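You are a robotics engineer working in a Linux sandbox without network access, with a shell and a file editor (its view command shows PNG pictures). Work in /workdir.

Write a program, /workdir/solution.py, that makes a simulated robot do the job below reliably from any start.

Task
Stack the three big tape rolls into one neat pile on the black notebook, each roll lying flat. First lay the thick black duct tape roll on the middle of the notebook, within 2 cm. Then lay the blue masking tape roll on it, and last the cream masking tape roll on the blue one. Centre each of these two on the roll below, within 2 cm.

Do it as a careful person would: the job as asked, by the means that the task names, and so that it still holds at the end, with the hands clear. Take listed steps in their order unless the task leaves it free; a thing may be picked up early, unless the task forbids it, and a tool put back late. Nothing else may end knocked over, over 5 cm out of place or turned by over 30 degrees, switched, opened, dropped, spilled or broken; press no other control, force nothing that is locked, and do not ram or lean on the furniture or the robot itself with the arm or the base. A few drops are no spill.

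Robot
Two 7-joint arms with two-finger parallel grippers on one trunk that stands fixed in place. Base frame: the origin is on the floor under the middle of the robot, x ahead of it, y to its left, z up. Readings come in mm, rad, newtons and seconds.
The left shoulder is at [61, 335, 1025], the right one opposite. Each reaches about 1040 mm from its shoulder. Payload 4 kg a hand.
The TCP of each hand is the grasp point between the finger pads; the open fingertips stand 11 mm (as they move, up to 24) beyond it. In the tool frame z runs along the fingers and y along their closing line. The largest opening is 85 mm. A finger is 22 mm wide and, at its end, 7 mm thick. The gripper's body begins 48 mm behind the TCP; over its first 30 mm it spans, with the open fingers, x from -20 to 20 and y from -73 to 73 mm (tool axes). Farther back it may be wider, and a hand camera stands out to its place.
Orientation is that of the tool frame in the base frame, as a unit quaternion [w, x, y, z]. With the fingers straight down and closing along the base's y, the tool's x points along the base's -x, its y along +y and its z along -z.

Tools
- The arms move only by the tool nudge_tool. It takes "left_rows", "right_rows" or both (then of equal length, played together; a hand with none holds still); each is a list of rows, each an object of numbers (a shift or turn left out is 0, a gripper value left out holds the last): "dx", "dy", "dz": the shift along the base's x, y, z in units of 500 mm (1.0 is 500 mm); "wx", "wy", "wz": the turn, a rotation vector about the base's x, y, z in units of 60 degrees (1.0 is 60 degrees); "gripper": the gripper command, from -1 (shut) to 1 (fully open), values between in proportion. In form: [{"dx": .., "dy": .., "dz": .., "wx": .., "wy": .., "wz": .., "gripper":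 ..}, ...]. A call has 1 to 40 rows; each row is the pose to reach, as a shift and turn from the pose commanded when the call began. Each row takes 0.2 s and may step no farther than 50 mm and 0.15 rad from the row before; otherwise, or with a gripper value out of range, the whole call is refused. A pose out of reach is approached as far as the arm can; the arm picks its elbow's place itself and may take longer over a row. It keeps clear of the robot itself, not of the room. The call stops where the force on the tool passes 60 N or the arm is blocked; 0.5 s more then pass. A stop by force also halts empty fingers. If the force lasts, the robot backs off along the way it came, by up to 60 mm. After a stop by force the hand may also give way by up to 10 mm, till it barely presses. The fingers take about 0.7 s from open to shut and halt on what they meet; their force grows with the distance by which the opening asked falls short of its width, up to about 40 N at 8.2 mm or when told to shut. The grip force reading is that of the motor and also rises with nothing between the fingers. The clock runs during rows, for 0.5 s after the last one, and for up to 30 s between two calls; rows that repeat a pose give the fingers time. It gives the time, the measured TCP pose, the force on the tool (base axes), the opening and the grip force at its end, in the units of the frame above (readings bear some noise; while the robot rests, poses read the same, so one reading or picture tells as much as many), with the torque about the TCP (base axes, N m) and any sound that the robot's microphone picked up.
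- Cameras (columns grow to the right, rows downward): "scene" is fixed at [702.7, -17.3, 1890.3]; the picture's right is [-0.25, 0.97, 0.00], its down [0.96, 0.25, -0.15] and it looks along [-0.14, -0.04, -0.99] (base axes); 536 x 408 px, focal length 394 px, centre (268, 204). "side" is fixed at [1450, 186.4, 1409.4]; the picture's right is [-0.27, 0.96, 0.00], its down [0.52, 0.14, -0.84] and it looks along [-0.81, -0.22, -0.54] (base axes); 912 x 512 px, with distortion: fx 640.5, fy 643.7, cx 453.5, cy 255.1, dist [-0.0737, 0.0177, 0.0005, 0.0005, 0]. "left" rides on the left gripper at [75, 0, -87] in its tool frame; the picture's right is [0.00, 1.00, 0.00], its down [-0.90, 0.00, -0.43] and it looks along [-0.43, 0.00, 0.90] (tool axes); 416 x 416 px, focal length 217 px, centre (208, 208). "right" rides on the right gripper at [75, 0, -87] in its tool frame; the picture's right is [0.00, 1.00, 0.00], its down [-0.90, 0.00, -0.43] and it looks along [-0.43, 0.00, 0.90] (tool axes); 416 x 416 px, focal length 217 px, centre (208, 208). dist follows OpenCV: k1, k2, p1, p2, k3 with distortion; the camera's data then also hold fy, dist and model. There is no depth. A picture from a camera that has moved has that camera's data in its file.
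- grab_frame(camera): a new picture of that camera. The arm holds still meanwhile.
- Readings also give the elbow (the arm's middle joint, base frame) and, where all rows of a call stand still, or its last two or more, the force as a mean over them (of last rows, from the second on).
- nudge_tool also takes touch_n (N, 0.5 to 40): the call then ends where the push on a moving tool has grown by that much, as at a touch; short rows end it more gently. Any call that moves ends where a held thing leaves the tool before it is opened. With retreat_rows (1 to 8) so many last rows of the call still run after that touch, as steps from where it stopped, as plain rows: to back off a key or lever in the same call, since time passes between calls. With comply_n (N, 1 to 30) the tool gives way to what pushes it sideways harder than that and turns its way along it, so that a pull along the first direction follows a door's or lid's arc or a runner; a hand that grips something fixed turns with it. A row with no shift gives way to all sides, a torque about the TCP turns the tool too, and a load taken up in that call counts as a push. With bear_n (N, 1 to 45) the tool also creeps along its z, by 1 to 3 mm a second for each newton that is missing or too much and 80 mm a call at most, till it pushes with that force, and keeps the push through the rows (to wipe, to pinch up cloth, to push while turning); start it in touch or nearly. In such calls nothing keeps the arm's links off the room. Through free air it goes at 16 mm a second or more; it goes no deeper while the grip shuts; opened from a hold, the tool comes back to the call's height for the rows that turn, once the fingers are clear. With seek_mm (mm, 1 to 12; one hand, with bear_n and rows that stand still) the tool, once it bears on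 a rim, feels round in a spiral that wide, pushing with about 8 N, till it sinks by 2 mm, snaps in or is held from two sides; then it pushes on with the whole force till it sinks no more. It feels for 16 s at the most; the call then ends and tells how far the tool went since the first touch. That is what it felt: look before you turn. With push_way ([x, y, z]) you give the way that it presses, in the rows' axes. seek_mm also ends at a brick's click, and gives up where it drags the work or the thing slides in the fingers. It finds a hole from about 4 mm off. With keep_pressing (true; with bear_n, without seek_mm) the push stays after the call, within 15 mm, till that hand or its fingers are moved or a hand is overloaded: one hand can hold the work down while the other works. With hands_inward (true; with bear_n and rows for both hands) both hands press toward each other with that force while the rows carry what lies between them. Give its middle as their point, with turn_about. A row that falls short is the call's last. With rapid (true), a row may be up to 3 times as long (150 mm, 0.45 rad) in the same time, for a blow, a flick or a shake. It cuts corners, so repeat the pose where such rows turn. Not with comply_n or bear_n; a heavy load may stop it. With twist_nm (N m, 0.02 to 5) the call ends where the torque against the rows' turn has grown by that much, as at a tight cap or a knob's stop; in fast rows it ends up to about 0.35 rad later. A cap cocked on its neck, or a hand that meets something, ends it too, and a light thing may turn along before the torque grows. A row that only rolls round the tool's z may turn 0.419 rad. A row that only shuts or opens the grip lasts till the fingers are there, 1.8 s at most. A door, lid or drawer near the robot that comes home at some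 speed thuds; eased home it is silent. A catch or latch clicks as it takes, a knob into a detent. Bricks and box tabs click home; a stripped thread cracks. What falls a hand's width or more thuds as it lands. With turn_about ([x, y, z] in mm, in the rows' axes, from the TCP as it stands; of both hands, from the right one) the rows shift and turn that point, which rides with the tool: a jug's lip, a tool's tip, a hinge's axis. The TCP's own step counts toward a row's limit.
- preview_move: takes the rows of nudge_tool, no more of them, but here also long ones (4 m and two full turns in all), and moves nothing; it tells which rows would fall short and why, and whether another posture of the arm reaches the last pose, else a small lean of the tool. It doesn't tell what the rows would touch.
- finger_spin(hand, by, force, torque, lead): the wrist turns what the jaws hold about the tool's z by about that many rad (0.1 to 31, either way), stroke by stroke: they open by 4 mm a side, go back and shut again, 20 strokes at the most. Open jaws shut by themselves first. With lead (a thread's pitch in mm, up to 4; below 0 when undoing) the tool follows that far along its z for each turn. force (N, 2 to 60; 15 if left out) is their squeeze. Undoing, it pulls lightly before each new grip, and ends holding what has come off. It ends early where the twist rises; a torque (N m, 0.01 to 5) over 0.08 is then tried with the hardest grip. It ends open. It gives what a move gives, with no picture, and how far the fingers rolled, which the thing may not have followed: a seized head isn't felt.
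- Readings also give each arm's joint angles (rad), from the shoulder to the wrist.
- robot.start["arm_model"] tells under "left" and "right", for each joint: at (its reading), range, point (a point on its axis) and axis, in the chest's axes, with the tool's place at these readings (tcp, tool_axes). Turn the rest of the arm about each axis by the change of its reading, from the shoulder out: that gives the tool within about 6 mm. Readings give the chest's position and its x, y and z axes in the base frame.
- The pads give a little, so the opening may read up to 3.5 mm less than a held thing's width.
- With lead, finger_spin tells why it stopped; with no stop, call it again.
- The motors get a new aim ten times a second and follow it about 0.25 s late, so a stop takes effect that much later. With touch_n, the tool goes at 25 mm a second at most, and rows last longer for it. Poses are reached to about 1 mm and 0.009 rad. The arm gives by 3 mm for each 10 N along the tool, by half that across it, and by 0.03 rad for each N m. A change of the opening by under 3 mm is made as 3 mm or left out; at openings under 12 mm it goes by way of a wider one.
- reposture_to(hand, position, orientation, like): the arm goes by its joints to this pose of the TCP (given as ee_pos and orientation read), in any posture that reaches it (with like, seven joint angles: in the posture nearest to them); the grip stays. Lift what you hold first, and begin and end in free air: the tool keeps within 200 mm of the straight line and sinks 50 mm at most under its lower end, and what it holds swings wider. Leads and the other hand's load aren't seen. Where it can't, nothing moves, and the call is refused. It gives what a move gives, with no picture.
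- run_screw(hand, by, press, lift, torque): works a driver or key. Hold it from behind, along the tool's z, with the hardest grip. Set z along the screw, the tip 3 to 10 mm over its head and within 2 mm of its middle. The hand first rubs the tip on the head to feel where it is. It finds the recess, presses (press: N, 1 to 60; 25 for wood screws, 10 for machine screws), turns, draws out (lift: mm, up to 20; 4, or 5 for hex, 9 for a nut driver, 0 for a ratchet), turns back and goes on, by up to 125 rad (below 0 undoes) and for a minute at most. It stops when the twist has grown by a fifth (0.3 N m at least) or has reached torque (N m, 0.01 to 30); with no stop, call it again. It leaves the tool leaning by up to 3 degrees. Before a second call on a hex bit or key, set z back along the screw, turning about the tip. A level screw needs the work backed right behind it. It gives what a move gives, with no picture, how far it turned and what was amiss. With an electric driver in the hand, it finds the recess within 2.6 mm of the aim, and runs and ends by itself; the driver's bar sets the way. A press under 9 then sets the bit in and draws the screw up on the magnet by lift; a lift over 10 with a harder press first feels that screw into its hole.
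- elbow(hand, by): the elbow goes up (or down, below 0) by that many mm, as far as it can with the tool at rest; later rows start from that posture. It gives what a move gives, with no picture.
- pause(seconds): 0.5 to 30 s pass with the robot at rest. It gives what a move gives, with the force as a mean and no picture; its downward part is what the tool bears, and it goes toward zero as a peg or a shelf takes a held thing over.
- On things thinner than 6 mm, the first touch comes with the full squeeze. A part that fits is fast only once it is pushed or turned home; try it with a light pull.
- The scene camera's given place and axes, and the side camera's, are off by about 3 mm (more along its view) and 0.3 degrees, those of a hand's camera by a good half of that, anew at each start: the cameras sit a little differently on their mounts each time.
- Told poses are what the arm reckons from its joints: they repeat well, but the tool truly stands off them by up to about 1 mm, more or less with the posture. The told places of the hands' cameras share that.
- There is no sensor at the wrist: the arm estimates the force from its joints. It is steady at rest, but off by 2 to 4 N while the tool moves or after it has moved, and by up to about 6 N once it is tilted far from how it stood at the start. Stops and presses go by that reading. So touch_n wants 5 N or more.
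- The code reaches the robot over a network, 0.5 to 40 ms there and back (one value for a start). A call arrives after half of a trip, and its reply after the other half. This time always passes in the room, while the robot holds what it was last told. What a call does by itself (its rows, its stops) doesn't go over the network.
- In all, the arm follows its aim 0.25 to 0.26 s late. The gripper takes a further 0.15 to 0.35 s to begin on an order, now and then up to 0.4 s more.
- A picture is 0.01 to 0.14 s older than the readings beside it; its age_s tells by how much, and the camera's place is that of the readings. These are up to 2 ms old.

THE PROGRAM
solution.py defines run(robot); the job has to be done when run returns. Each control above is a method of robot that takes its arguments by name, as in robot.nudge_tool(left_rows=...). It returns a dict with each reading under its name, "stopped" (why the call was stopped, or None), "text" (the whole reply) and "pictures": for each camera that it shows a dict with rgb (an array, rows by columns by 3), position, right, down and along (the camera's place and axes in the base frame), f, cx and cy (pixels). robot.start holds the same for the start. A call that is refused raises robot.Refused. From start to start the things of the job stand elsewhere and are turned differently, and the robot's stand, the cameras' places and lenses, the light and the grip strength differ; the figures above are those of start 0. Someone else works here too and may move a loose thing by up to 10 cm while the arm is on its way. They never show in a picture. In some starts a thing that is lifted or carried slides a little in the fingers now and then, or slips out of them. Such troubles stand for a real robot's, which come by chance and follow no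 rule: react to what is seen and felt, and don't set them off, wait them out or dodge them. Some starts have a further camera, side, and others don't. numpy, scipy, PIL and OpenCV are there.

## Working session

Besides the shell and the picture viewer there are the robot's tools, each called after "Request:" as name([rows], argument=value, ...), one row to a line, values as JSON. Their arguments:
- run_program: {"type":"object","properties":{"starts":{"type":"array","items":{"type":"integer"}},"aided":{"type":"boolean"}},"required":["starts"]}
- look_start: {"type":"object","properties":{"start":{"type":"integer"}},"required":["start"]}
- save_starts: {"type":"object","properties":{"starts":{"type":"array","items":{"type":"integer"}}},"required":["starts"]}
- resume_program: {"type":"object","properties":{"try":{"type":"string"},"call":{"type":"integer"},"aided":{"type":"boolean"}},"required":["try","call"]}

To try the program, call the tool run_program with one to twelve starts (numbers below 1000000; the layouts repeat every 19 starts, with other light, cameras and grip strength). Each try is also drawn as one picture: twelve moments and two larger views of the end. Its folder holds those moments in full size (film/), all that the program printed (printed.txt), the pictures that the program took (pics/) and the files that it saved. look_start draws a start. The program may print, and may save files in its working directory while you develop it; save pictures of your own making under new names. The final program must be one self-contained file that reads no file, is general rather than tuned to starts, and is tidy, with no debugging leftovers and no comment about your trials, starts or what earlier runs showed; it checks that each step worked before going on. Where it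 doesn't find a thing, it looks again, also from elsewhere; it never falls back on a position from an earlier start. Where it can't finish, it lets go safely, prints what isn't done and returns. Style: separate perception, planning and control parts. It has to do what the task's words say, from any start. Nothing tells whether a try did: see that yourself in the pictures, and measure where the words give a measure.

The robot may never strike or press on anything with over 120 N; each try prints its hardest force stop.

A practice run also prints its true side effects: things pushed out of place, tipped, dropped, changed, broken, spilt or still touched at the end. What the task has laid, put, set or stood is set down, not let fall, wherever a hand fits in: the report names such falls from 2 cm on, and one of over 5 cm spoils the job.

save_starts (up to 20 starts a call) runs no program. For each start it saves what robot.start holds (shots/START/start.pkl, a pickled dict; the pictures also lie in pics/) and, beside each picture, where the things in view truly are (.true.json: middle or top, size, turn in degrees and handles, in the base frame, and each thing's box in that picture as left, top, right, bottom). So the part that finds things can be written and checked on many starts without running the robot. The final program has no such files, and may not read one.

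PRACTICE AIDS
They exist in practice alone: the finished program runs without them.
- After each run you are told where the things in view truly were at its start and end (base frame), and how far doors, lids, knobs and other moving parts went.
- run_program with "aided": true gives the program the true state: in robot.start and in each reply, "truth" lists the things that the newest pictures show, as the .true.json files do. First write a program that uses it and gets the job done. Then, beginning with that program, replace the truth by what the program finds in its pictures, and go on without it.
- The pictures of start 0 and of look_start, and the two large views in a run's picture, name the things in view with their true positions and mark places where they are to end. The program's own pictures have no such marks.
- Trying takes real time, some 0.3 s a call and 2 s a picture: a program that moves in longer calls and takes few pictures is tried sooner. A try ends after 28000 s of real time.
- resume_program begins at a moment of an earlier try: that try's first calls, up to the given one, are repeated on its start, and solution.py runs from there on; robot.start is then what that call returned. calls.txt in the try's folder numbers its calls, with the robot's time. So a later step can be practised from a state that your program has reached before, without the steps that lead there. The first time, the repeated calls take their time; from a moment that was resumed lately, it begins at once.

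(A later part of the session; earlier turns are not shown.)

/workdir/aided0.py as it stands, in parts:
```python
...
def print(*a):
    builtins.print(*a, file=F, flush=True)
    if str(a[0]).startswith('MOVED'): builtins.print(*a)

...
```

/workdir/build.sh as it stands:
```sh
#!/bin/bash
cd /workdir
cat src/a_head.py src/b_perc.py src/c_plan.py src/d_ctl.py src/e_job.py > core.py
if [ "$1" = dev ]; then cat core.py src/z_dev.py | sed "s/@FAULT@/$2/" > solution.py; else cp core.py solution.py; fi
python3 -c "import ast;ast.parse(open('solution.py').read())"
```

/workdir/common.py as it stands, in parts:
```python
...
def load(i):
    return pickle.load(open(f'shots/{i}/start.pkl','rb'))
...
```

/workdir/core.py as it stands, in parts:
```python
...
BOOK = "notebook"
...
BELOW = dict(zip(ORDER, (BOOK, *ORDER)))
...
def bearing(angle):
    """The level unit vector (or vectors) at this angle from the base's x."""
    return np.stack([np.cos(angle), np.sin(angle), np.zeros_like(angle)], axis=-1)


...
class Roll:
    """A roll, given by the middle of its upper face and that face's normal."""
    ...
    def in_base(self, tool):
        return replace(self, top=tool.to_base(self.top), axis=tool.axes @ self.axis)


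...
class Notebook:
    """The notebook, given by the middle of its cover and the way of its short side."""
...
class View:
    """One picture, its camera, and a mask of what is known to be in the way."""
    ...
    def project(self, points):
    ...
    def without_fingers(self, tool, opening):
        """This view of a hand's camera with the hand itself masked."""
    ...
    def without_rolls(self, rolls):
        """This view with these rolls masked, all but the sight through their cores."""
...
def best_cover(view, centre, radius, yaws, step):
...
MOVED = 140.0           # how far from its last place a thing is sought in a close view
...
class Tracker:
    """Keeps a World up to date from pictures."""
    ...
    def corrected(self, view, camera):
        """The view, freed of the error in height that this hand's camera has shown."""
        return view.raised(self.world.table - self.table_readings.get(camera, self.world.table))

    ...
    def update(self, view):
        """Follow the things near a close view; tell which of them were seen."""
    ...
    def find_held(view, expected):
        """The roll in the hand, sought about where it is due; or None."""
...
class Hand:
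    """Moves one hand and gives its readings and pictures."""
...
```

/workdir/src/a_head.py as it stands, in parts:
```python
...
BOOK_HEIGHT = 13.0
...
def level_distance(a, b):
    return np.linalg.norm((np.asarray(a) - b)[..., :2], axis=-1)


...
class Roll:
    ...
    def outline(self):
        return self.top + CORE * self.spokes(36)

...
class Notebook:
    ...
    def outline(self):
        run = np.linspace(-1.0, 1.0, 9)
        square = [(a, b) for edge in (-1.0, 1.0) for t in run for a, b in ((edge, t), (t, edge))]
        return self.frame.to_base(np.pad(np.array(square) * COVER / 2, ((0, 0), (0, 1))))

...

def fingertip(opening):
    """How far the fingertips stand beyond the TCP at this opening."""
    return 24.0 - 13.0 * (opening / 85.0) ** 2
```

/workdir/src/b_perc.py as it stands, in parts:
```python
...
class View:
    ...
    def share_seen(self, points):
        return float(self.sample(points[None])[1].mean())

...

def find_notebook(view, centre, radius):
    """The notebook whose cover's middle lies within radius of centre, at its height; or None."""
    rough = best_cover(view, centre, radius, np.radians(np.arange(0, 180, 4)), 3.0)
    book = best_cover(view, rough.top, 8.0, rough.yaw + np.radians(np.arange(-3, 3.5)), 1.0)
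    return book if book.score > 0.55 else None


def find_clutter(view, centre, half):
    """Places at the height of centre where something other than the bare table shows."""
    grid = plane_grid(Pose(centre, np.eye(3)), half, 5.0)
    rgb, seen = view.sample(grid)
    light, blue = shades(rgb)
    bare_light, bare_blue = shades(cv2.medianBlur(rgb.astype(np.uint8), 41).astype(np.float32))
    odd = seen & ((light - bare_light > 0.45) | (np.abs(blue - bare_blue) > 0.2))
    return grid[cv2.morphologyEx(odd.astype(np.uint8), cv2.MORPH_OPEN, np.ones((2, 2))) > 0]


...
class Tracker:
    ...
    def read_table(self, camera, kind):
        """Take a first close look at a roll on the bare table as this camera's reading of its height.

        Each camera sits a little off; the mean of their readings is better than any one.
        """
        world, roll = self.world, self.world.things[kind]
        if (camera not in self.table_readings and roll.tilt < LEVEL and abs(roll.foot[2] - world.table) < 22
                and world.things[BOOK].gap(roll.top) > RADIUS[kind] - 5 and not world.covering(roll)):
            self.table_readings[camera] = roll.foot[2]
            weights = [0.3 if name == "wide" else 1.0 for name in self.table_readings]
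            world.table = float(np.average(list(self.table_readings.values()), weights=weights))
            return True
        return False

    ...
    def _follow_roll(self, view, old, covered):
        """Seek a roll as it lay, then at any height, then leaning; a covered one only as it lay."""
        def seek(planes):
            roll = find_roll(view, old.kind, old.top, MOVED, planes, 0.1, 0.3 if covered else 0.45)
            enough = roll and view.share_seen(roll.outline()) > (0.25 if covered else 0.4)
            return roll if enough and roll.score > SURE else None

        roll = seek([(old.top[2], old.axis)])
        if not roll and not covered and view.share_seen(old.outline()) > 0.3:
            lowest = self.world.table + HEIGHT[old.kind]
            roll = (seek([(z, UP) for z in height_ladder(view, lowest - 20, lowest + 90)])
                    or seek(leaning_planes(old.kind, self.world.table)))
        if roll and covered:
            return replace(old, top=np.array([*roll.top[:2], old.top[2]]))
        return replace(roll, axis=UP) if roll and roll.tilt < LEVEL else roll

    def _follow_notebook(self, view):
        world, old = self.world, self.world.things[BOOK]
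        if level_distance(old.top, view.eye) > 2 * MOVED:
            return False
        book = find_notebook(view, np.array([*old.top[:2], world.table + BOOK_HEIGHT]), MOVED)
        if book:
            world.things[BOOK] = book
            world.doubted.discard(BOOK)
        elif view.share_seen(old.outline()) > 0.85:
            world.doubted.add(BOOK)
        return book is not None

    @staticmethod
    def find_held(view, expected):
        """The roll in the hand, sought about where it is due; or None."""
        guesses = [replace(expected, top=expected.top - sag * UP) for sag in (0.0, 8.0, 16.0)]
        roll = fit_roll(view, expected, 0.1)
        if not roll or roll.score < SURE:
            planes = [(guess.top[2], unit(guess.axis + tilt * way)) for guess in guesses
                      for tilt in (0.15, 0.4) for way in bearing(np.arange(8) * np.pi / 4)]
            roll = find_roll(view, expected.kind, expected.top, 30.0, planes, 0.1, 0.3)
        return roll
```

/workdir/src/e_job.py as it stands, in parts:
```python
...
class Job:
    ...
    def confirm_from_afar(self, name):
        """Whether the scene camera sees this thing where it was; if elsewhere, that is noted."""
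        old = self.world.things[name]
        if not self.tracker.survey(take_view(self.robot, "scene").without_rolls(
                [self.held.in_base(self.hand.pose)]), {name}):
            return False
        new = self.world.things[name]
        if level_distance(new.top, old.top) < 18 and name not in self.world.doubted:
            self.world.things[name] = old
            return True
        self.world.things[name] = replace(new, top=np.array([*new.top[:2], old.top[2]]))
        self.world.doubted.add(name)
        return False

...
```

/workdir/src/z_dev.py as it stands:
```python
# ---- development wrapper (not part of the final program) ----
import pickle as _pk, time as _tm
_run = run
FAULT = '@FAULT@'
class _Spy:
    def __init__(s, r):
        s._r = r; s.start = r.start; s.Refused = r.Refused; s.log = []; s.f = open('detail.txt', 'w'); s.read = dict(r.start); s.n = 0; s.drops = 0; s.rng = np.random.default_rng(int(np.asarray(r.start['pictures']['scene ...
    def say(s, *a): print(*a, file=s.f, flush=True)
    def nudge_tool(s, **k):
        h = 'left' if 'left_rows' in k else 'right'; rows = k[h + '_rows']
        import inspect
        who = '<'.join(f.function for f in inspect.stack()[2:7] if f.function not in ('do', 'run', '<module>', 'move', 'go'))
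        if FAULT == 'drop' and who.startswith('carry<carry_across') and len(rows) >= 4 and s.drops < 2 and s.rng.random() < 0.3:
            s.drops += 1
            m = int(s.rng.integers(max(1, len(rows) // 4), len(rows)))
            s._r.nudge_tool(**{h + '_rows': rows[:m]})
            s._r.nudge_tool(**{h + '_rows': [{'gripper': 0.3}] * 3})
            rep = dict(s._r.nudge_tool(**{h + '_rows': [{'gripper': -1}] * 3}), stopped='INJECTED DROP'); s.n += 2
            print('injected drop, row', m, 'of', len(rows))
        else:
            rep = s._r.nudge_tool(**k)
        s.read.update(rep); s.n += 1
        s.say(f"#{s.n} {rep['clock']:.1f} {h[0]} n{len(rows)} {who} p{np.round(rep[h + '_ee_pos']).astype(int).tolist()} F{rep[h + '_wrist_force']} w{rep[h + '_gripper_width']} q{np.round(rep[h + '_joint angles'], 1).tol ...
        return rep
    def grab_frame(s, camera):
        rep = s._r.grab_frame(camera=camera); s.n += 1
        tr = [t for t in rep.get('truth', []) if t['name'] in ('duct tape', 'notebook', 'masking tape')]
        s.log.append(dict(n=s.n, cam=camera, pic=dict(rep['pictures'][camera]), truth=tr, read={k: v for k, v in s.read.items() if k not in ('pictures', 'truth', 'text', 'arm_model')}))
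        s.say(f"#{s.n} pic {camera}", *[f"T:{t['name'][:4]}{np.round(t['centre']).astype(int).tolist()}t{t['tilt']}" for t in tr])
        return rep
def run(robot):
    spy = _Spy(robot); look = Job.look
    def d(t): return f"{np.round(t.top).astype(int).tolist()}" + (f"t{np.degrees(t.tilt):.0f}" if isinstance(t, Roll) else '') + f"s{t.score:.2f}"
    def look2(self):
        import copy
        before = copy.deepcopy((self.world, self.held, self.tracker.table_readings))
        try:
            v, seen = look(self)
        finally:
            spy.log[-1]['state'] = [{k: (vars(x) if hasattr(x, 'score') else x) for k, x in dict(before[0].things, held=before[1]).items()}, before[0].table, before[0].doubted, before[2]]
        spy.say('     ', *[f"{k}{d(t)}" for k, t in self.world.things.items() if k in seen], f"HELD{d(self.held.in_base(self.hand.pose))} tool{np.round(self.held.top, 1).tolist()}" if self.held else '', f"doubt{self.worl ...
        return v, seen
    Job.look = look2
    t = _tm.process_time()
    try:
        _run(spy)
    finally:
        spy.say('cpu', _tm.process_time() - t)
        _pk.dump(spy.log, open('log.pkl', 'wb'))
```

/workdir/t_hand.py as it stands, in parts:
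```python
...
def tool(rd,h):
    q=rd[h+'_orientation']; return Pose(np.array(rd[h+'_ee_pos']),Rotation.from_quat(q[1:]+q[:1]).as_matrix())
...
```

```bash
cd /workdir && cat > det.sh <<'E'
#!/bin/bash
# det.sh RUN from to
sed 's/ q\[[^]]*\]//; s/stopped in row //; s/<transfer//; s/<put_on_pile/<pile/; s/carry<carry_across/across/; s/: the force on the tool.*/ TOUCH/; s/, /,/g' runs/$1/detail.txt | awk -v a=$2 -v b=$3 '/^#/{n=substr($1,2)+0} n>=a && n<=b' | cut -c1-200
E
chmod +x det.sh; grep -n "INJ\|left the" runs/008_start21/detail.txt | cut -c1-60; ./det.sh 008_start21 17 42; echo ...; ./det.sh 008_start21 84 130
```

```text
56:#47 109.4 r n22 carry<carry_across<put_on_pile p[655, -31
130:#104 191.3 l n16 carry<carry_across<put_on_pile p[715, 2
148:#118 209.3 l n14 carry<carry_across<put_on_pile p[654, 5
#17 46.7 r n11 travel<rest<bring p[399,-541,1000] F[0.5,0.5,0.2] w47.1 
#18 51.0 l n19 travel<bring<look_closely p[538,-109,912] F[3.0,-0.1,-0.5] w47.1 
#19 pic left T:duct[741,-444,734]t0 T:note[599,-175,716]t0 T:mask[622,134,722]t0 T:mask[747,280,722]t0
      blue[623,132,737]t0s0.84  doubt{'notebook'} table 718.4
#20 pic side T:duct[741,-444,734]t0 T:note[599,-175,716]t0 T:mask[622,134,722]t0 T:mask[747,280,722]t0
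#21 58.1 l n19 travel<rest<bring p[400,541,1000] F[0.2,0.0,1.0] w47.1 
#22 61.0 r n11 travel<bring<look_closely p[521,-199,912] F[-0.1,-0.8,-0.2] w47.1 
#23 pic right T:duct[741,-444,734]t0 T:note[599,-175,716]t0 T:mask[622,134,722]t0 T:mask[747,280,722]t0
       doubt{'notebook'} table 718.4
#24 64.2 r n11 travel<rest<bring p[399,-540,1000] F[0.5,0.4,0.0] w47.1 
#25 68.7 l n19 travel<bring<look_closely p[541,-112,912] F[0.9,0.0,-0.7] w47.1 
#26 pic left T:duct[741,-444,734]t0 T:note[599,-175,716]t0 T:mask[622,134,722]t0 T:mask[747,280,722]t0
       doubt{'notebook'} table 718.4
#27 74.3 l n19 travel<bring<wide_views p[624,537,1009] F[0.4,-0.6,-0.3] w47.1 
#28 pic left T:duct[741,-444,734]t0 T:note[599,-175,716]t0 T:mask[622,134,722]t0 T:mask[747,280,722]t0
#29 78.3 l n8 travel<bring<wide_views p[657,271,1011] F[1.5,1.7,1.9] w47.1 
#30 pic left T:duct[741,-444,734]t0 T:note[599,-175,716]t0 T:mask[622,134,722]t0 T:mask[747,280,722]t0
#31 82.3 l n8 travel<bring<wide_views p[571,17,1010] F[1.8,1.5,-1.3] w47.1 
#32 pic left T:duct[741,-444,734]t0 T:note[599,-175,716]t0 T:mask[622,134,722]t0 T:mask[747,280,722]t0
#33 88.0 l n16 travel<rest<bring p[399,541,1000] F[0.7,-0.4,1.4] w47.1 
#34 90.7 r n11 travel<bring<look_closely p[512,-190,912] F[0.7,-1.0,0.3] w47.1 
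#35 pic right T:duct[741,-444,734]t0 T:note[599,-175,716]t0 T:mask[622,134,722]t0 T:mask[747,280,722]t0
      notebook[593,-175,731]s0.59   table 718.4
#36 94.3 r n8 travel<bring<approach p[694,-387,888] F[0.8,-0.1,0.7] w47.1 
#37 pic right T:duct[741,-444,734]t0 T:note[599,-175,716]t0 T:mask[622,134,722]t0 T:mask[747,280,722]t0
      duct[740,-445,753]t0s0.98   table 718.4
#38 pic right T:duct[741,-444,734]t0 T:note[599,-175,716]t0 T:mask[622,134,722]t0 T:mask[747,280,722]t0
      duct[740,-444,756]t0s0.98   table 708.4
#39 96.1 r n3 approach p[726,-395,791] F[-0.6,0.0,0.5] w47.1 
#40 pic right T:duct[741,-444,734]t0 T:note[599,-175,716]t0 T:mask[622,134,722]t0 T:mask[747,280,722]t0
      duct[740,-443,758]t0s0.97   table 708.4
#41 99.3 r n11 pick p[745,-397,754] F[0.5,0.3,0.7] w47.1 
#42 101.0 r n3 set_opening<pick p[745,-396,754] F[-0.8,-0.4,3.9] w22.4 
...
#84 163.0 l n2 across<pile p[636,-4,814] F[3.6,0.1,-1.7] w20.1 
#85 pic left T:duct[600,-173,747]t0 T:note[599,-175,716]t0 T:mask[598,-29,798]t0 T:mask[747,280,722]t0
      duct[601,-173,769]t0s0.97 HELD[599,-29,809]t0s0.96 tool[3.2,44.1,7.1]  table 708.3
#86 165.3 l n7 across<pile p[633,-141,813] F[1.2,1.4,-1.0] w20.1 
#87 pic left T:duct[600,-173,747]t0 T:note[599,-175,716]t0 T:mask[600,-174,797]t3 T:mask[747,280,722]t0
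      HELD[601,-173,807]t3s0.96 tool[3.2,43.8,7.3]  table 708.3
#88 168.7 l n14 lay<pile p[633,-140,801] F[1.8,-0.1,-0.5] w20.1 12 (left hand) TOUCH
#89 pic left T:duct[600,-173,747]t0 T:note[599,-175,716]t0 T:mask[600,-174,786]t2 T:mask[747,280,722]t0
      HELD[601,-172,796]t2s0.96 tool[3.4,43.8,7.2]  table 708.3
#90 170.8 l n3 set_opening<let_go<lay<pile p[632,-140,801] F[1.9,0.1,-1.4] w46.7 
#91 172.1 l n3 let_go<lay<pile p[619,-124,846] F[2.2,1.0,-0.4] w46.7 
#92 173.2 l n3 let_go<lay<pile p[598,-96,919] F[2.2,0.1,-0.9] w46.7 
#93 pic left T:duct[600,-173,747]t0 T:note[599,-175,716]t0 T:mask[600,-173,783]t0 T:mask[747,280,722]t0
      notebook[600,-171,721]s0.81 blue[601,-173,793]t0s0.98   table 708.3
#94 178.7 l n13 travel<bring<approach p[680,331,879] F[2.7,1.3,-0.7] w46.7 
#95 pic left T:duct[600,-173,747]t0 T:note[599,-175,716]t0 T:mask[600,-173,783]t0 T:mask[747,280,722]t0
      cream[748,282,733]t0s0.98   table 708.3
#96 180.8 l n4 approach p[731,328,770] F[0.0,0.1,1.6] w46.7 
#97 pic left T:duct[600,-173,747]t0 T:note[599,-175,716]t0 T:mask[600,-173,783]t0 T:mask[747,280,722]t0
      cream[747,283,733]t0s0.96   table 708.3
#98 183.2 l n9 pick p[745,328,739] F[1.6,0.8,0.2] w46.7 
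#99 184.9 l n3 set_opening<pick p[745,328,739] F[1.9,1.2,0.1] w20.1 
#100 185.9 l n2 carry<pick p[744,328,783] F[1.8,0.0,-2.4] w20.1 
#101 pic left T:duct[600,-173,747]t0 T:note[599,-175,716]t0 T:mask[600,-173,783]t0 T:mask[746,283,767]t1
      HELD[747,285,777]t0s0.96 tool[1.7,43.4,7.8]  table 708.3
#104 191.3 l n16 across<pile p[715,238,783] F[1.8,1.4,1.3] w0.0 INJECTED DROP
#105 193.1 l n3 set_opening<let_go<free_hand p[715,238,783] F[2.0,1.4,1.4] w47.1 
#106 194.9 l n3 let_go<free_hand p[696,246,829] F[3.9,1.1,-0.1] w47.1 
#107 196.2 l n3 let_go<free_hand p[664,257,902] F[1.6,0.2,-0.5] w47.1 
#108 197.3 l n2 travel<bring<look_closely p[615,214,903] F[1.7,0.4,-0.5] w47.1 
#109 pic left T:duct[600,-173,747]t0 T:note[599,-175,716]t0 T:mask[600,-173,783]t0 T:mask[709,201,722]t0
      cream[710,203,734]t0s0.98   table 708.3
#110 200.1 l n2 travel<bring<approach p[650,260,878] F[2.5,0.7,-0.8] w47.1 
#111 pic left T:duct[600,-173,747]t0 T:note[599,-175,716]t0 T:mask[600,-173,783]t0 T:mask[709,201,722]t0
      cream[710,203,734]t0s0.98   table 708.3
#112 201.6 l n4 approach p[700,250,769] F[0.5,-0.1,0.1] w47.1 
#113 pic left T:duct[600,-173,747]t0 T:note[599,-175,716]t0 T:mask[600,-173,783]t0 T:mask[709,201,722]t0
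      cream[709,203,733]t0s0.94   table 708.3
#114 204.0 l n9 pick p[712,247,738] F[1.6,1.8,1.7] w47.1 
#115 205.7 l n3 set_opening<pick p[712,247,738] F[1.5,1.8,1.8] w20.1 
#116 206.6 l n2 carry<pick p[713,248,783] F[1.8,-0.2,-0.9] w20.1 
#117 pic left T:duct[600,-173,747]t0 T:note[599,-175,716]t0 T:mask[600,-173,783]t0 T:mask[711,202,768]t0
      HELD[711,204,778]t0s0.96 tool[3.5,43.3,7.2]  table 708.3
#118 209.3 l n14 across<pile p[654,52,783] F[0.9,-0.1,0.1] w0.0 11 (left hand): the held thing left the tool; the commanded 
#119 211.2 l n3 set_opening<let_go<free_hand p[654,52,783] F[0.8,-0.2,-0.1] w47.5 
#120 212.3 l n3 let_go<free_hand p[640,69,828] F[2.1,0.4,0.6] w47.5 
#121 213.6 l n3 let_go<free_hand p[620,96,900] F[1.6,0.4,-0.7] w47.5 
#122 214.9 l n4 travel<bring<look_closely p[544,66,903] F[2.1,1.0,-0.1] w47.5 
#123 pic left T:duct[600,-173,747]t0 T:note[599,-175,716]t0 T:mask[600,-173,783]t0 T:mask[643,55,722]t0
      blue[600,-172,795]t0s0.88 cream[644,56,734]t0s0.98   table 708.3
#124 218.4 l n3 travel<bring<approach p[600,127,878] F[2.0,-0.4,0.9] w47.5 
#125 pic left T:duct[600,-173,747]t0 T:note[599,-175,716]t0 T:mask[600,-173,783]t0 T:mask[643,55,722]t0
      cream[645,57,733]t0s0.98   table 708.3
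#126 219.9 l n4 approach p[646,106,768] F[2.7,0.4,0.3] w47.5 
#127 pic left T:duct[600,-173,747]t0 T:note[599,-175,716]t0 T:mask[600,-173,783]t0 T:mask[643,55,722]t0
      cream[644,57,733]t0s0.88   table 708.3
#128 222.7 l n9 pick p[659,100,738] F[1.2,0.2,1.4] w47.5 
#129 224.6 l n3 set_opening<pick p[659,100,738] F[1.7,0.5,1.3] w20.1 
#130 225.5 l n2 carry<pick p[658,100,783] F[2.4,0.2,-0.4] w20.1 
```

View /workdir/runs/008_start21/film.png

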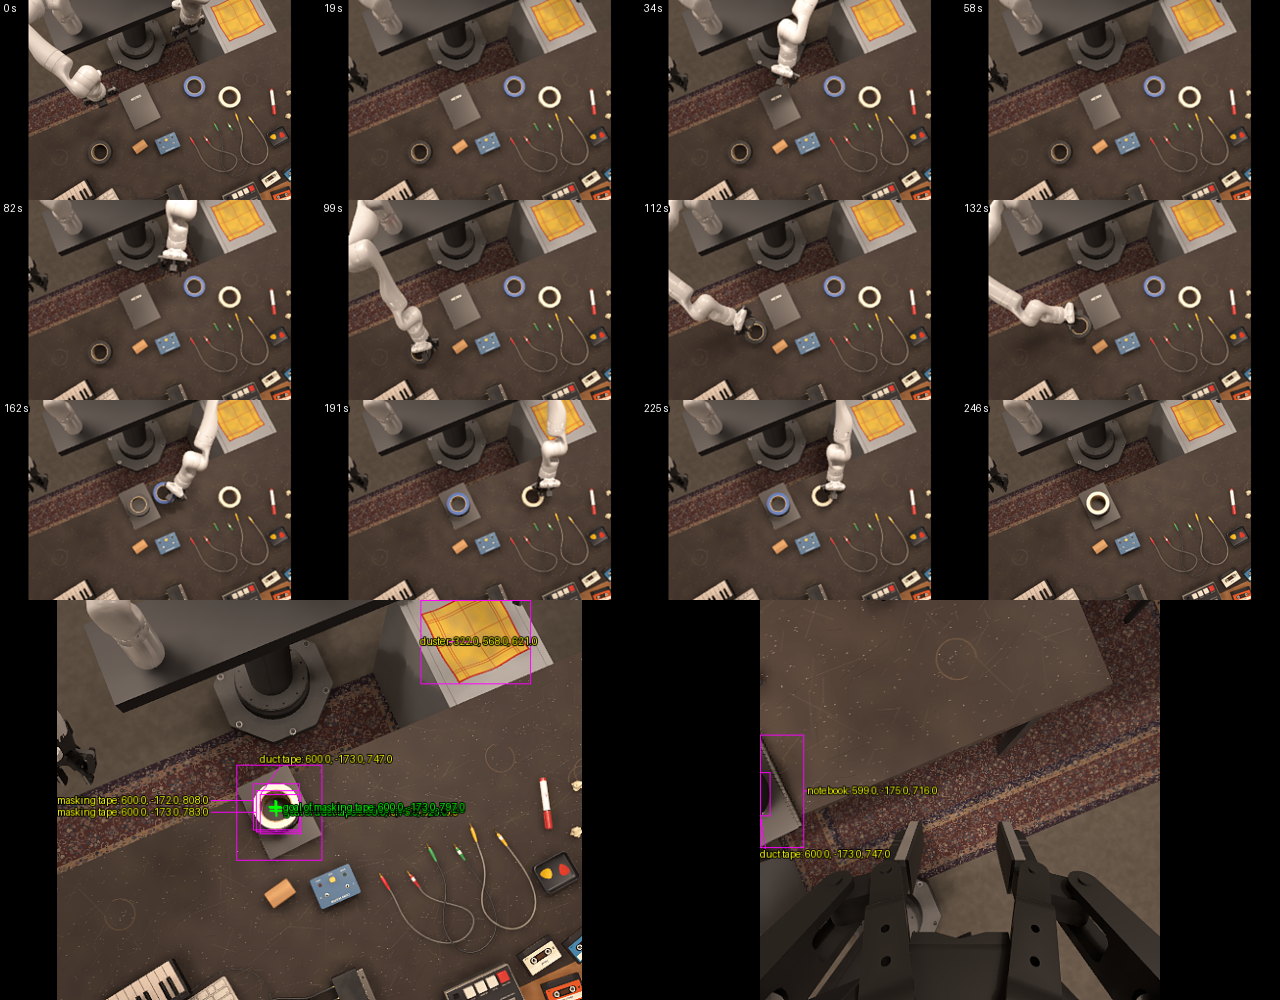

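```bash
cd /workdir && cat > replay.py <<'E'
import pickle,numpy as np,importlib,core
from core import *
def entries(run):
    return pickle.load(open(f'runs/{run}/log.pkl','rb'))
def rebuild(e):
    things,table,doubted,tr=e['state']
    T=Tracker(); T.world.table=table; T.world.doubted=set(doubted); T.table_readings=dict(tr)
    held=None
    for k,v in things.items():
        if v is None: continue
        o=Notebook(**v) if k==BOOK else Roll(**v)
        if k=='held': held=o
        else: T.world.things[k]=o
    h=Hand(None,e['cam'],e['read'])
    view=View(e['pic']).without_fingers(h.pose,h.opening)
    return T,h,held,T.corrected(view,e['cam'])
def look(e):
    T,h,held,view=rebuild(e)
    if held:
        r=T.find_held(view,held.in_base(h.pose))
        if r: view=view.without_rolls([r])
    return T,T.update(view),view
def true_book(e):
    t=[t for t in e['truth'] if t['name']=='notebook']
    return t[0] if t else None
E
python3 - <<'E'
from replay import *
import time
for e in entries('008_start21'):
    if 'state' in e and e['n']<36:
        T,h,held,view=rebuild(e)
        b=T.world.things[BOOK]
        out=[]
        for z in (713,718,723,728,733):
            t=time.time()
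            rough=best_cover(view,np.array([*b.top[:2],z]),MOVED,np.radians(np.arange(0,180,4)),3.0); t1=time.time()
            f=best_cover(view,rough.top,8.0,rough.yaw+np.radians(np.arange(-3,3.5)),1.0)
            out.append(f"{z}:{rough.score:.2f}/{f.score:.2f}{np.round(f.top[:2]).astype(int)}")
        print(e['n'],e['cam'],*out,'%.2f %.2f'%(t1-t,time.time()-t1))
print(true_book(e))
E
```

```text
9 right 713:0.75/0.59[ 599 -172] 718:0.78/0.72[ 597 -172] 723:0.75/0.72[ 595 -174] 728:0.72/0.63[ 594 -175] 733:0.63/0.48[ 593 -175] 0.26 0.05
12 left 713:0.72/0.58[ 603 -172] 718:0.80/0.78[ 602 -171] 723:0.78/0.80[ 600 -170] 728:0.73/0.65[ 599 -170] 733:0.62/0.47[ 599 -170] 0.29 0.06
16 right 713:0.77/0.61[ 599 -171] 718:0.80/0.72[ 598 -171] 723:0.77/0.72[ 596 -171] 728:0.71/0.62[ 595 -172] 733:0.63/0.49[ 593 -174] 0.32 0.06
19 left 713:0.76/0.62[ 603 -171] 718:0.80/0.78[ 602 -171] 723:0.76/0.79[ 600 -170] 728:0.74/0.63[ 600 -169] 733:0.57/0.46[ 599 -169] 0.25 0.06
23 right 713:0.77/0.57[ 599 -173] 718:0.79/0.72[ 598 -173] 723:0.77/0.72[ 596 -173] 728:0.72/0.64[ 595 -173] 733:0.62/0.49[ 594 -175] 0.28 0.05
26 left 713:0.74/0.63[ 602 -171] 718:0.79/0.79[ 601 -171] 723:0.79/0.78[ 600 -170] 728:0.70/0.59[ 600 -170] 733:0.56/0.44[ 592 -169] 0.25 0.06
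35 right 713:0.75/0.57[ 599 -173] 718:0.79/0.72[ 598 -173] 723:0.77/0.73[ 595 -173] 728:0.73/0.68[ 594 -174] 733:0.63/0.55[ 593 -175] 0.29 0.05
{'name': 'notebook', 'centre': [599.0, -175.0, 716.0], 'size': [155.0, 210.0, 13.0], 'yaw': 93.0, 'tilt': 0, 'foot_top_z': [710.0, 723.0]}
```

```bash
cd /workdir && python3 - <<'E'
p='src/b_perc.py'
s=open(p).read()
old=s[s.index('def find_notebook(view, centre, radius):'):s.index('def find_clutter(')]
new='''def find_notebook(view, centre, radius):
    """The notebook whose cover's middle lies within radius of centre, about at its height; or None."""
    rough = best_cover(view, centre, radius, np.radians(np.arange(0, 180, 4)), 3.0)
    sight = (rough.top - view.eye) / (rough.top[2] - view.eye[2])
    yaws = rough.yaw + np.radians(np.arange(-3, 3.5))
    fits = [best_cover(view, rough.top + rise * sight, 8.0, yaws, 1.0) for rise in np.arange(-16, 17, 4)]
    book = max(fits, key=lambda fit: fit.score - 0.004 * abs(fit.top[2] - centre[2]))
    return at_height(book, centre[2]) if book.score > 0.55 else None


'''
s=s.replace(old,new)
s=s.replace('''            world.table = float(np.average(list(self.table_readings.values()), weights=weights))
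''','''            world.table = float(np.average(list(self.table_readings.values()), weights=weights))
            world.things[BOOK] = at_height(world.things[BOOK], world.table + BOOK_HEIGHT)
''')
s=s.replace("return replace(old, top=np.array([*roll.top[:2], old.top[2]]))","return at_height(replace(old, top=roll.top), old.top[2])")
open(p,'w').write(s)
p='src/a_head.py'
s=open(p).read()
s=s.replace('''def fingertip(opening):''','''def at_height(thing, height):
    """This roll or notebook, with its top straight over or under where it is."""
    return replace(thing, top=np.array([*thing.top[:2], height]))


def fingertip(opening):''')
open(p,'w').write(s)
p='src/e_job.py'
s=open(p).read()
s=s.replace("replace(new, top=np.array([*new.top[:2], old.top[2]]))","at_height(new, old.top[2])")
open(p,'w').write(s)
E
./build.sh dev drop
cat > t_book.py <<'E'
from replay import *
import glob,sys
from multiprocessing import Pool
def one(run):
    rows=[]
    for e in entries(run):
        if 'state' not in e: continue
        T,seen,view=look(e)
        tb=true_book(e)
        if tb is None: continue
        c=np.array(tb['centre']); 
        tbk=Notebook(np.array([*c[:2],723.]),np.radians(tb['yaw']))
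        sh=view.share_seen(tbk.outline())
        b=T.world.things[BOOK]
        if BOOK in seen: rows.append((run,e['n'],sh,b.score,level_distance(b.top,c),e['state'][0]['held'] and e['state'][0]['held']['kind']))
        elif sh>0.3 and level_distance(b.top,view.eye)<280: rows.append((run,e['n'],sh,0,-1,e['state'][0]['held'] and e['state'][0]['held']['kind']))
    return rows
runs=[r.split('/')[1] for p in sys.argv[1:] for r in glob.glob('runs/%s_*'%p)]
with Pool(8) as P: R=sum(P.map(one,runs),[])
pickle.dump(R,open('book.pkl','wb'))
A=np.array([r[2:5] for r in R])
for lo,hi in ((0,.3),(.3,.5),(.5,.7),(.7,.85),(.85,1.01)):
    m=(A[:,0]>=lo)&(A[:,0]<hi); f=m&(A[:,1]>0)
    print(lo,hi,'n',m.sum(),'found',f.sum(),'score',np.percentile(A[f,1],[0,10,50]).round(2) if f.any() else '','err',np.percentile(A[f,2],[50,90,100]).round(1) if f.any() else '')
for r in R:
    if r[4]>8 or (r[3]==0 and r[2]>0.7): print(r)
E
nproc; time OMP_NUM_THREADS=1 python3 t_book.py 006 007 008
```

```text
2
0 0.3 n 0 found 0 score  err 
0.3 0.5 n 131 found 18 score [0.55 0.55 0.58] err [2.7 4.6 5.4]
0.5 0.7 n 93 found 24 score [0.56 0.58 0.61] err [2.3 6.7 7.5]
0.7 0.85 n 43 found 38 score [0.56 0.63 0.73] err [3.2 5.7 8.1]
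0.85 1.01 n 110 found 109 score [0.56 0.7  0.78] err [3.4 5.3 9.7]
('006_start2', 62, 0.8611111111111112, 0.6546955704689026, np.float64(8.598682774464205), 'cream')
('007_start8', 62, 0.75, 0, -1, 'cream')
('007_start14', 61, 0.75, 0, -1, 'cream')
('008_start26', 61, 0.7222222222222222, 0, -1, None)
('008_start21', 123, 0.8888888888888888, 0.5643784999847412, np.float64(9.689528351433625), None)
('008_start28', 79, 0.7777777777777778, 0, -1, 'cream')
('008_start28', 89, 1.0, 0, -1, None)
('008_start27', 48, 0.8055555555555556, 0.7203773856163025, np.float64(8.142945020060953), None)
('008_start27', 64, 0.8055555555555556, 0.7238966822624207, np.float64(8.142945020060953), None)
('008_start27', 94, 0.7222222222222222, 0, -1, 'cream')
real	3m35.117s
user	6m51.887s
sys	0m9.272s
```

```bash
cd /workdir && ./det.sh 008_start28 82 96; python3 - <<'E'
from replay import *
ims=[]
for run,n in (('008_start28',89),('008_start21',123),('008_start27',48),('008_start26',61)):
    e=[e for e in entries(run) if e['n']==n][0]
    T,seen,view=look(e)
    im=np.array(e['pic']['rgb']).copy()
    im[view.mask==0]=im[view.mask==0]//2+np.array([0,40,0],np.uint8)
    for p in view.project(T.world.things[BOOK].outline()): cv2.circle(im,tuple(int(x) for x in p),1,(255,0,0),-1)
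    ims.append(im)
cv2.imwrite('pics/z.png',np.vstack([np.hstack(ims[:2]),np.hstack(ims[2:])])[...,::-1])
E
```

```text
#82 130.8 l n7 across<pile p[677,58,841] F[2.4,-0.7,1.3] w0.0 INJECTED DROP
#83 132.7 l n3 set_opening<let_go<free_hand p[677,58,841] F[2.4,-0.8,1.4] w47.2 
#84 133.8 l n3 let_go<free_hand p[667,77,886] F[1.5,-1.9,-0.2] w47.2 
#85 135.0 l n3 let_go<free_hand p[653,108,958] F[0.2,-1.9,-1.8] w47.2 
#86 137.0 l n6 travel<bring<look_closely p[558,75,904] F[0.1,0.9,-0.5] w47.2 
#87 pic left T:duct[639,-98,747]t0 T:note[643,-97,716]t0 T:mask[638,-98,783]t0 T:mask[640,40,731]t9
      notebook[639,-94,723]s0.64 blue[639,-97,795]t0s0.92 cream[641,43,742]t9s0.98   table 709.5
#88 140.7 l n3 travel<bring<approach p[598,136,880] F[1.8,-1.6,-0.5] w47.2 
#89 pic left T:duct[639,-98,747]t0 T:note[643,-97,716]t0 T:mask[638,-98,783]t0 T:mask[640,40,731]t9
      blue[639,-97,795]t0s0.89 cream[641,43,742]t9s0.98   table 709.5
#90 142.5 l n4 approach p[644,96,769] F[1.8,-0.1,-0.3] w47.2 
#91 pic left T:duct[639,-98,747]t0 T:note[643,-97,716]t0 T:mask[638,-98,783]t0 T:mask[640,40,731]t9
      cream[641,43,741]t9s0.90   table 709.5
#92 145.2 l n9 pick p[657,86,740] F[0.4,0.0,0.6] w47.2 
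#93 147.0 l n3 set_opening<pick p[657,86,740] F[0.8,-0.1,0.5] w19.6 
#94 148.1 l n3 carry<pick p[657,87,786] F[1.1,-0.6,-1.3] w19.6 
#95 pic left T:duct[639,-98,747]t0 T:note[643,-97,716]t0 T:mask[638,-98,783]t0 T:mask[640,42,777]t9
      HELD[642,45,787]t10s0.96 tool[2.3,44.1,6.7]  table 709.5
#96 151.2 l n11 across<pile p[678,71,792] F[0.0,0.3,-0.6] w19.6 
```

View /workdir/pics/z.png

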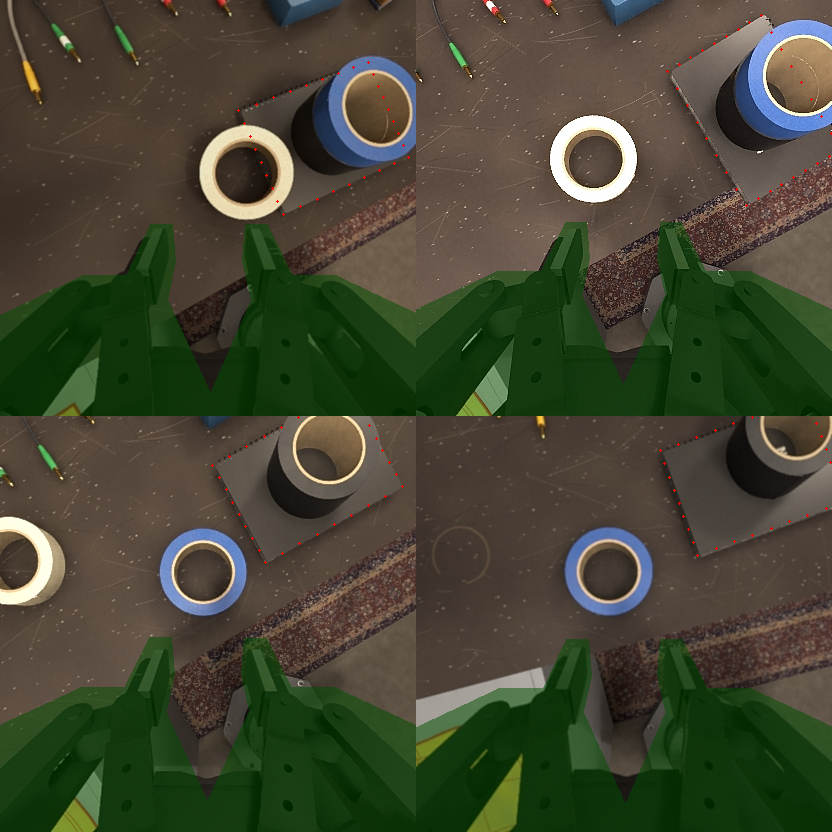

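```bash
cd /workdir && python3 - <<'E'
p='src/b_perc.py'
s=open(p).read()
old=s[s.index('    def _follow_notebook(self, view):'):s.index('    @staticmethod\n    def find_held')]
new='''    def _follow_notebook(self, view):
        """Keep the clearest sighting of the notebook; an unclear one elsewhere calls for another look."""
        world, old = self.world, self.world.things[BOOK]
        if level_distance(old.top, view.eye) > 2 * MOVED:
            return False
        book = find_notebook(view, old.top, MOVED)
        if not book:
            if view.share_seen(old.outline()) > 0.85:
                world.doubted.add(BOOK)
            return False
        moved = level_distance(book.top, old.top) > 12
        if moved or book.score > old.score or BOOK in world.doubted:
            world.things[BOOK] = book
        world.doubted.discard(BOOK)
        if moved and book.score < 0.65:
            world.doubted.add(BOOK)
        return True

'''
s=s.replace(old,new)
open(p,'w').write(s)

p='src/z_dev.py'
s=open(p).read()
s=s.replace('''        rep = s._r.grab_frame(camera=camera); s.n += 1
''','''        rep = s._r.grab_frame(camera=camera); s.n += 1
        if FAULT == 'blind' and camera in s.blind:
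            rep['pictures'][camera]['rgb'] = np.full_like(rep['pictures'][camera]['rgb'], 60)
''')
s=s.replace("['rgb']).sum()))","['rgb']).sum())); s.blind = ('scene', 'side')[:1 + s.rng.integers(2)]")
s=s.replace('''        return v, seen
''','''        if FAULT == 'shift' and self.held and spy.drops < 2 and inspect.stack()[1].function in ('pick', 'put_on_pile') and spy.rng.random() < 0.3:
            spy.drops += 1
            sh = spy.rng.uniform(30, 100) * bearing(spy.rng.uniform(0, 6.28))
            name = BELOW[self.held.kind]
            print('injected shift', name, np.round(sh[:2]), inspect.stack()[1].function); spy.say('INJECTED SHIFT')
            while True:
                self.world.things[name] = replace(self.world.things[name], top=self.world.things[name].top + sh)
                if name == BOOK: break
                name = BELOW[name]
        return v, seen
''')
s=s.replace("import pickle as _pk, time as _tm","import pickle as _pk, time as _tm, inspect").replace("        import inspect\n","")
s=s.replace("    t = _tm.process_time()\n","    t = _tm.process_time()\n    if FAULT == 'blind': print('blind', spy.blind)\n")
open(p,'w').write(s)
E
./build.sh dev shift
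```

```text
(no output)
```

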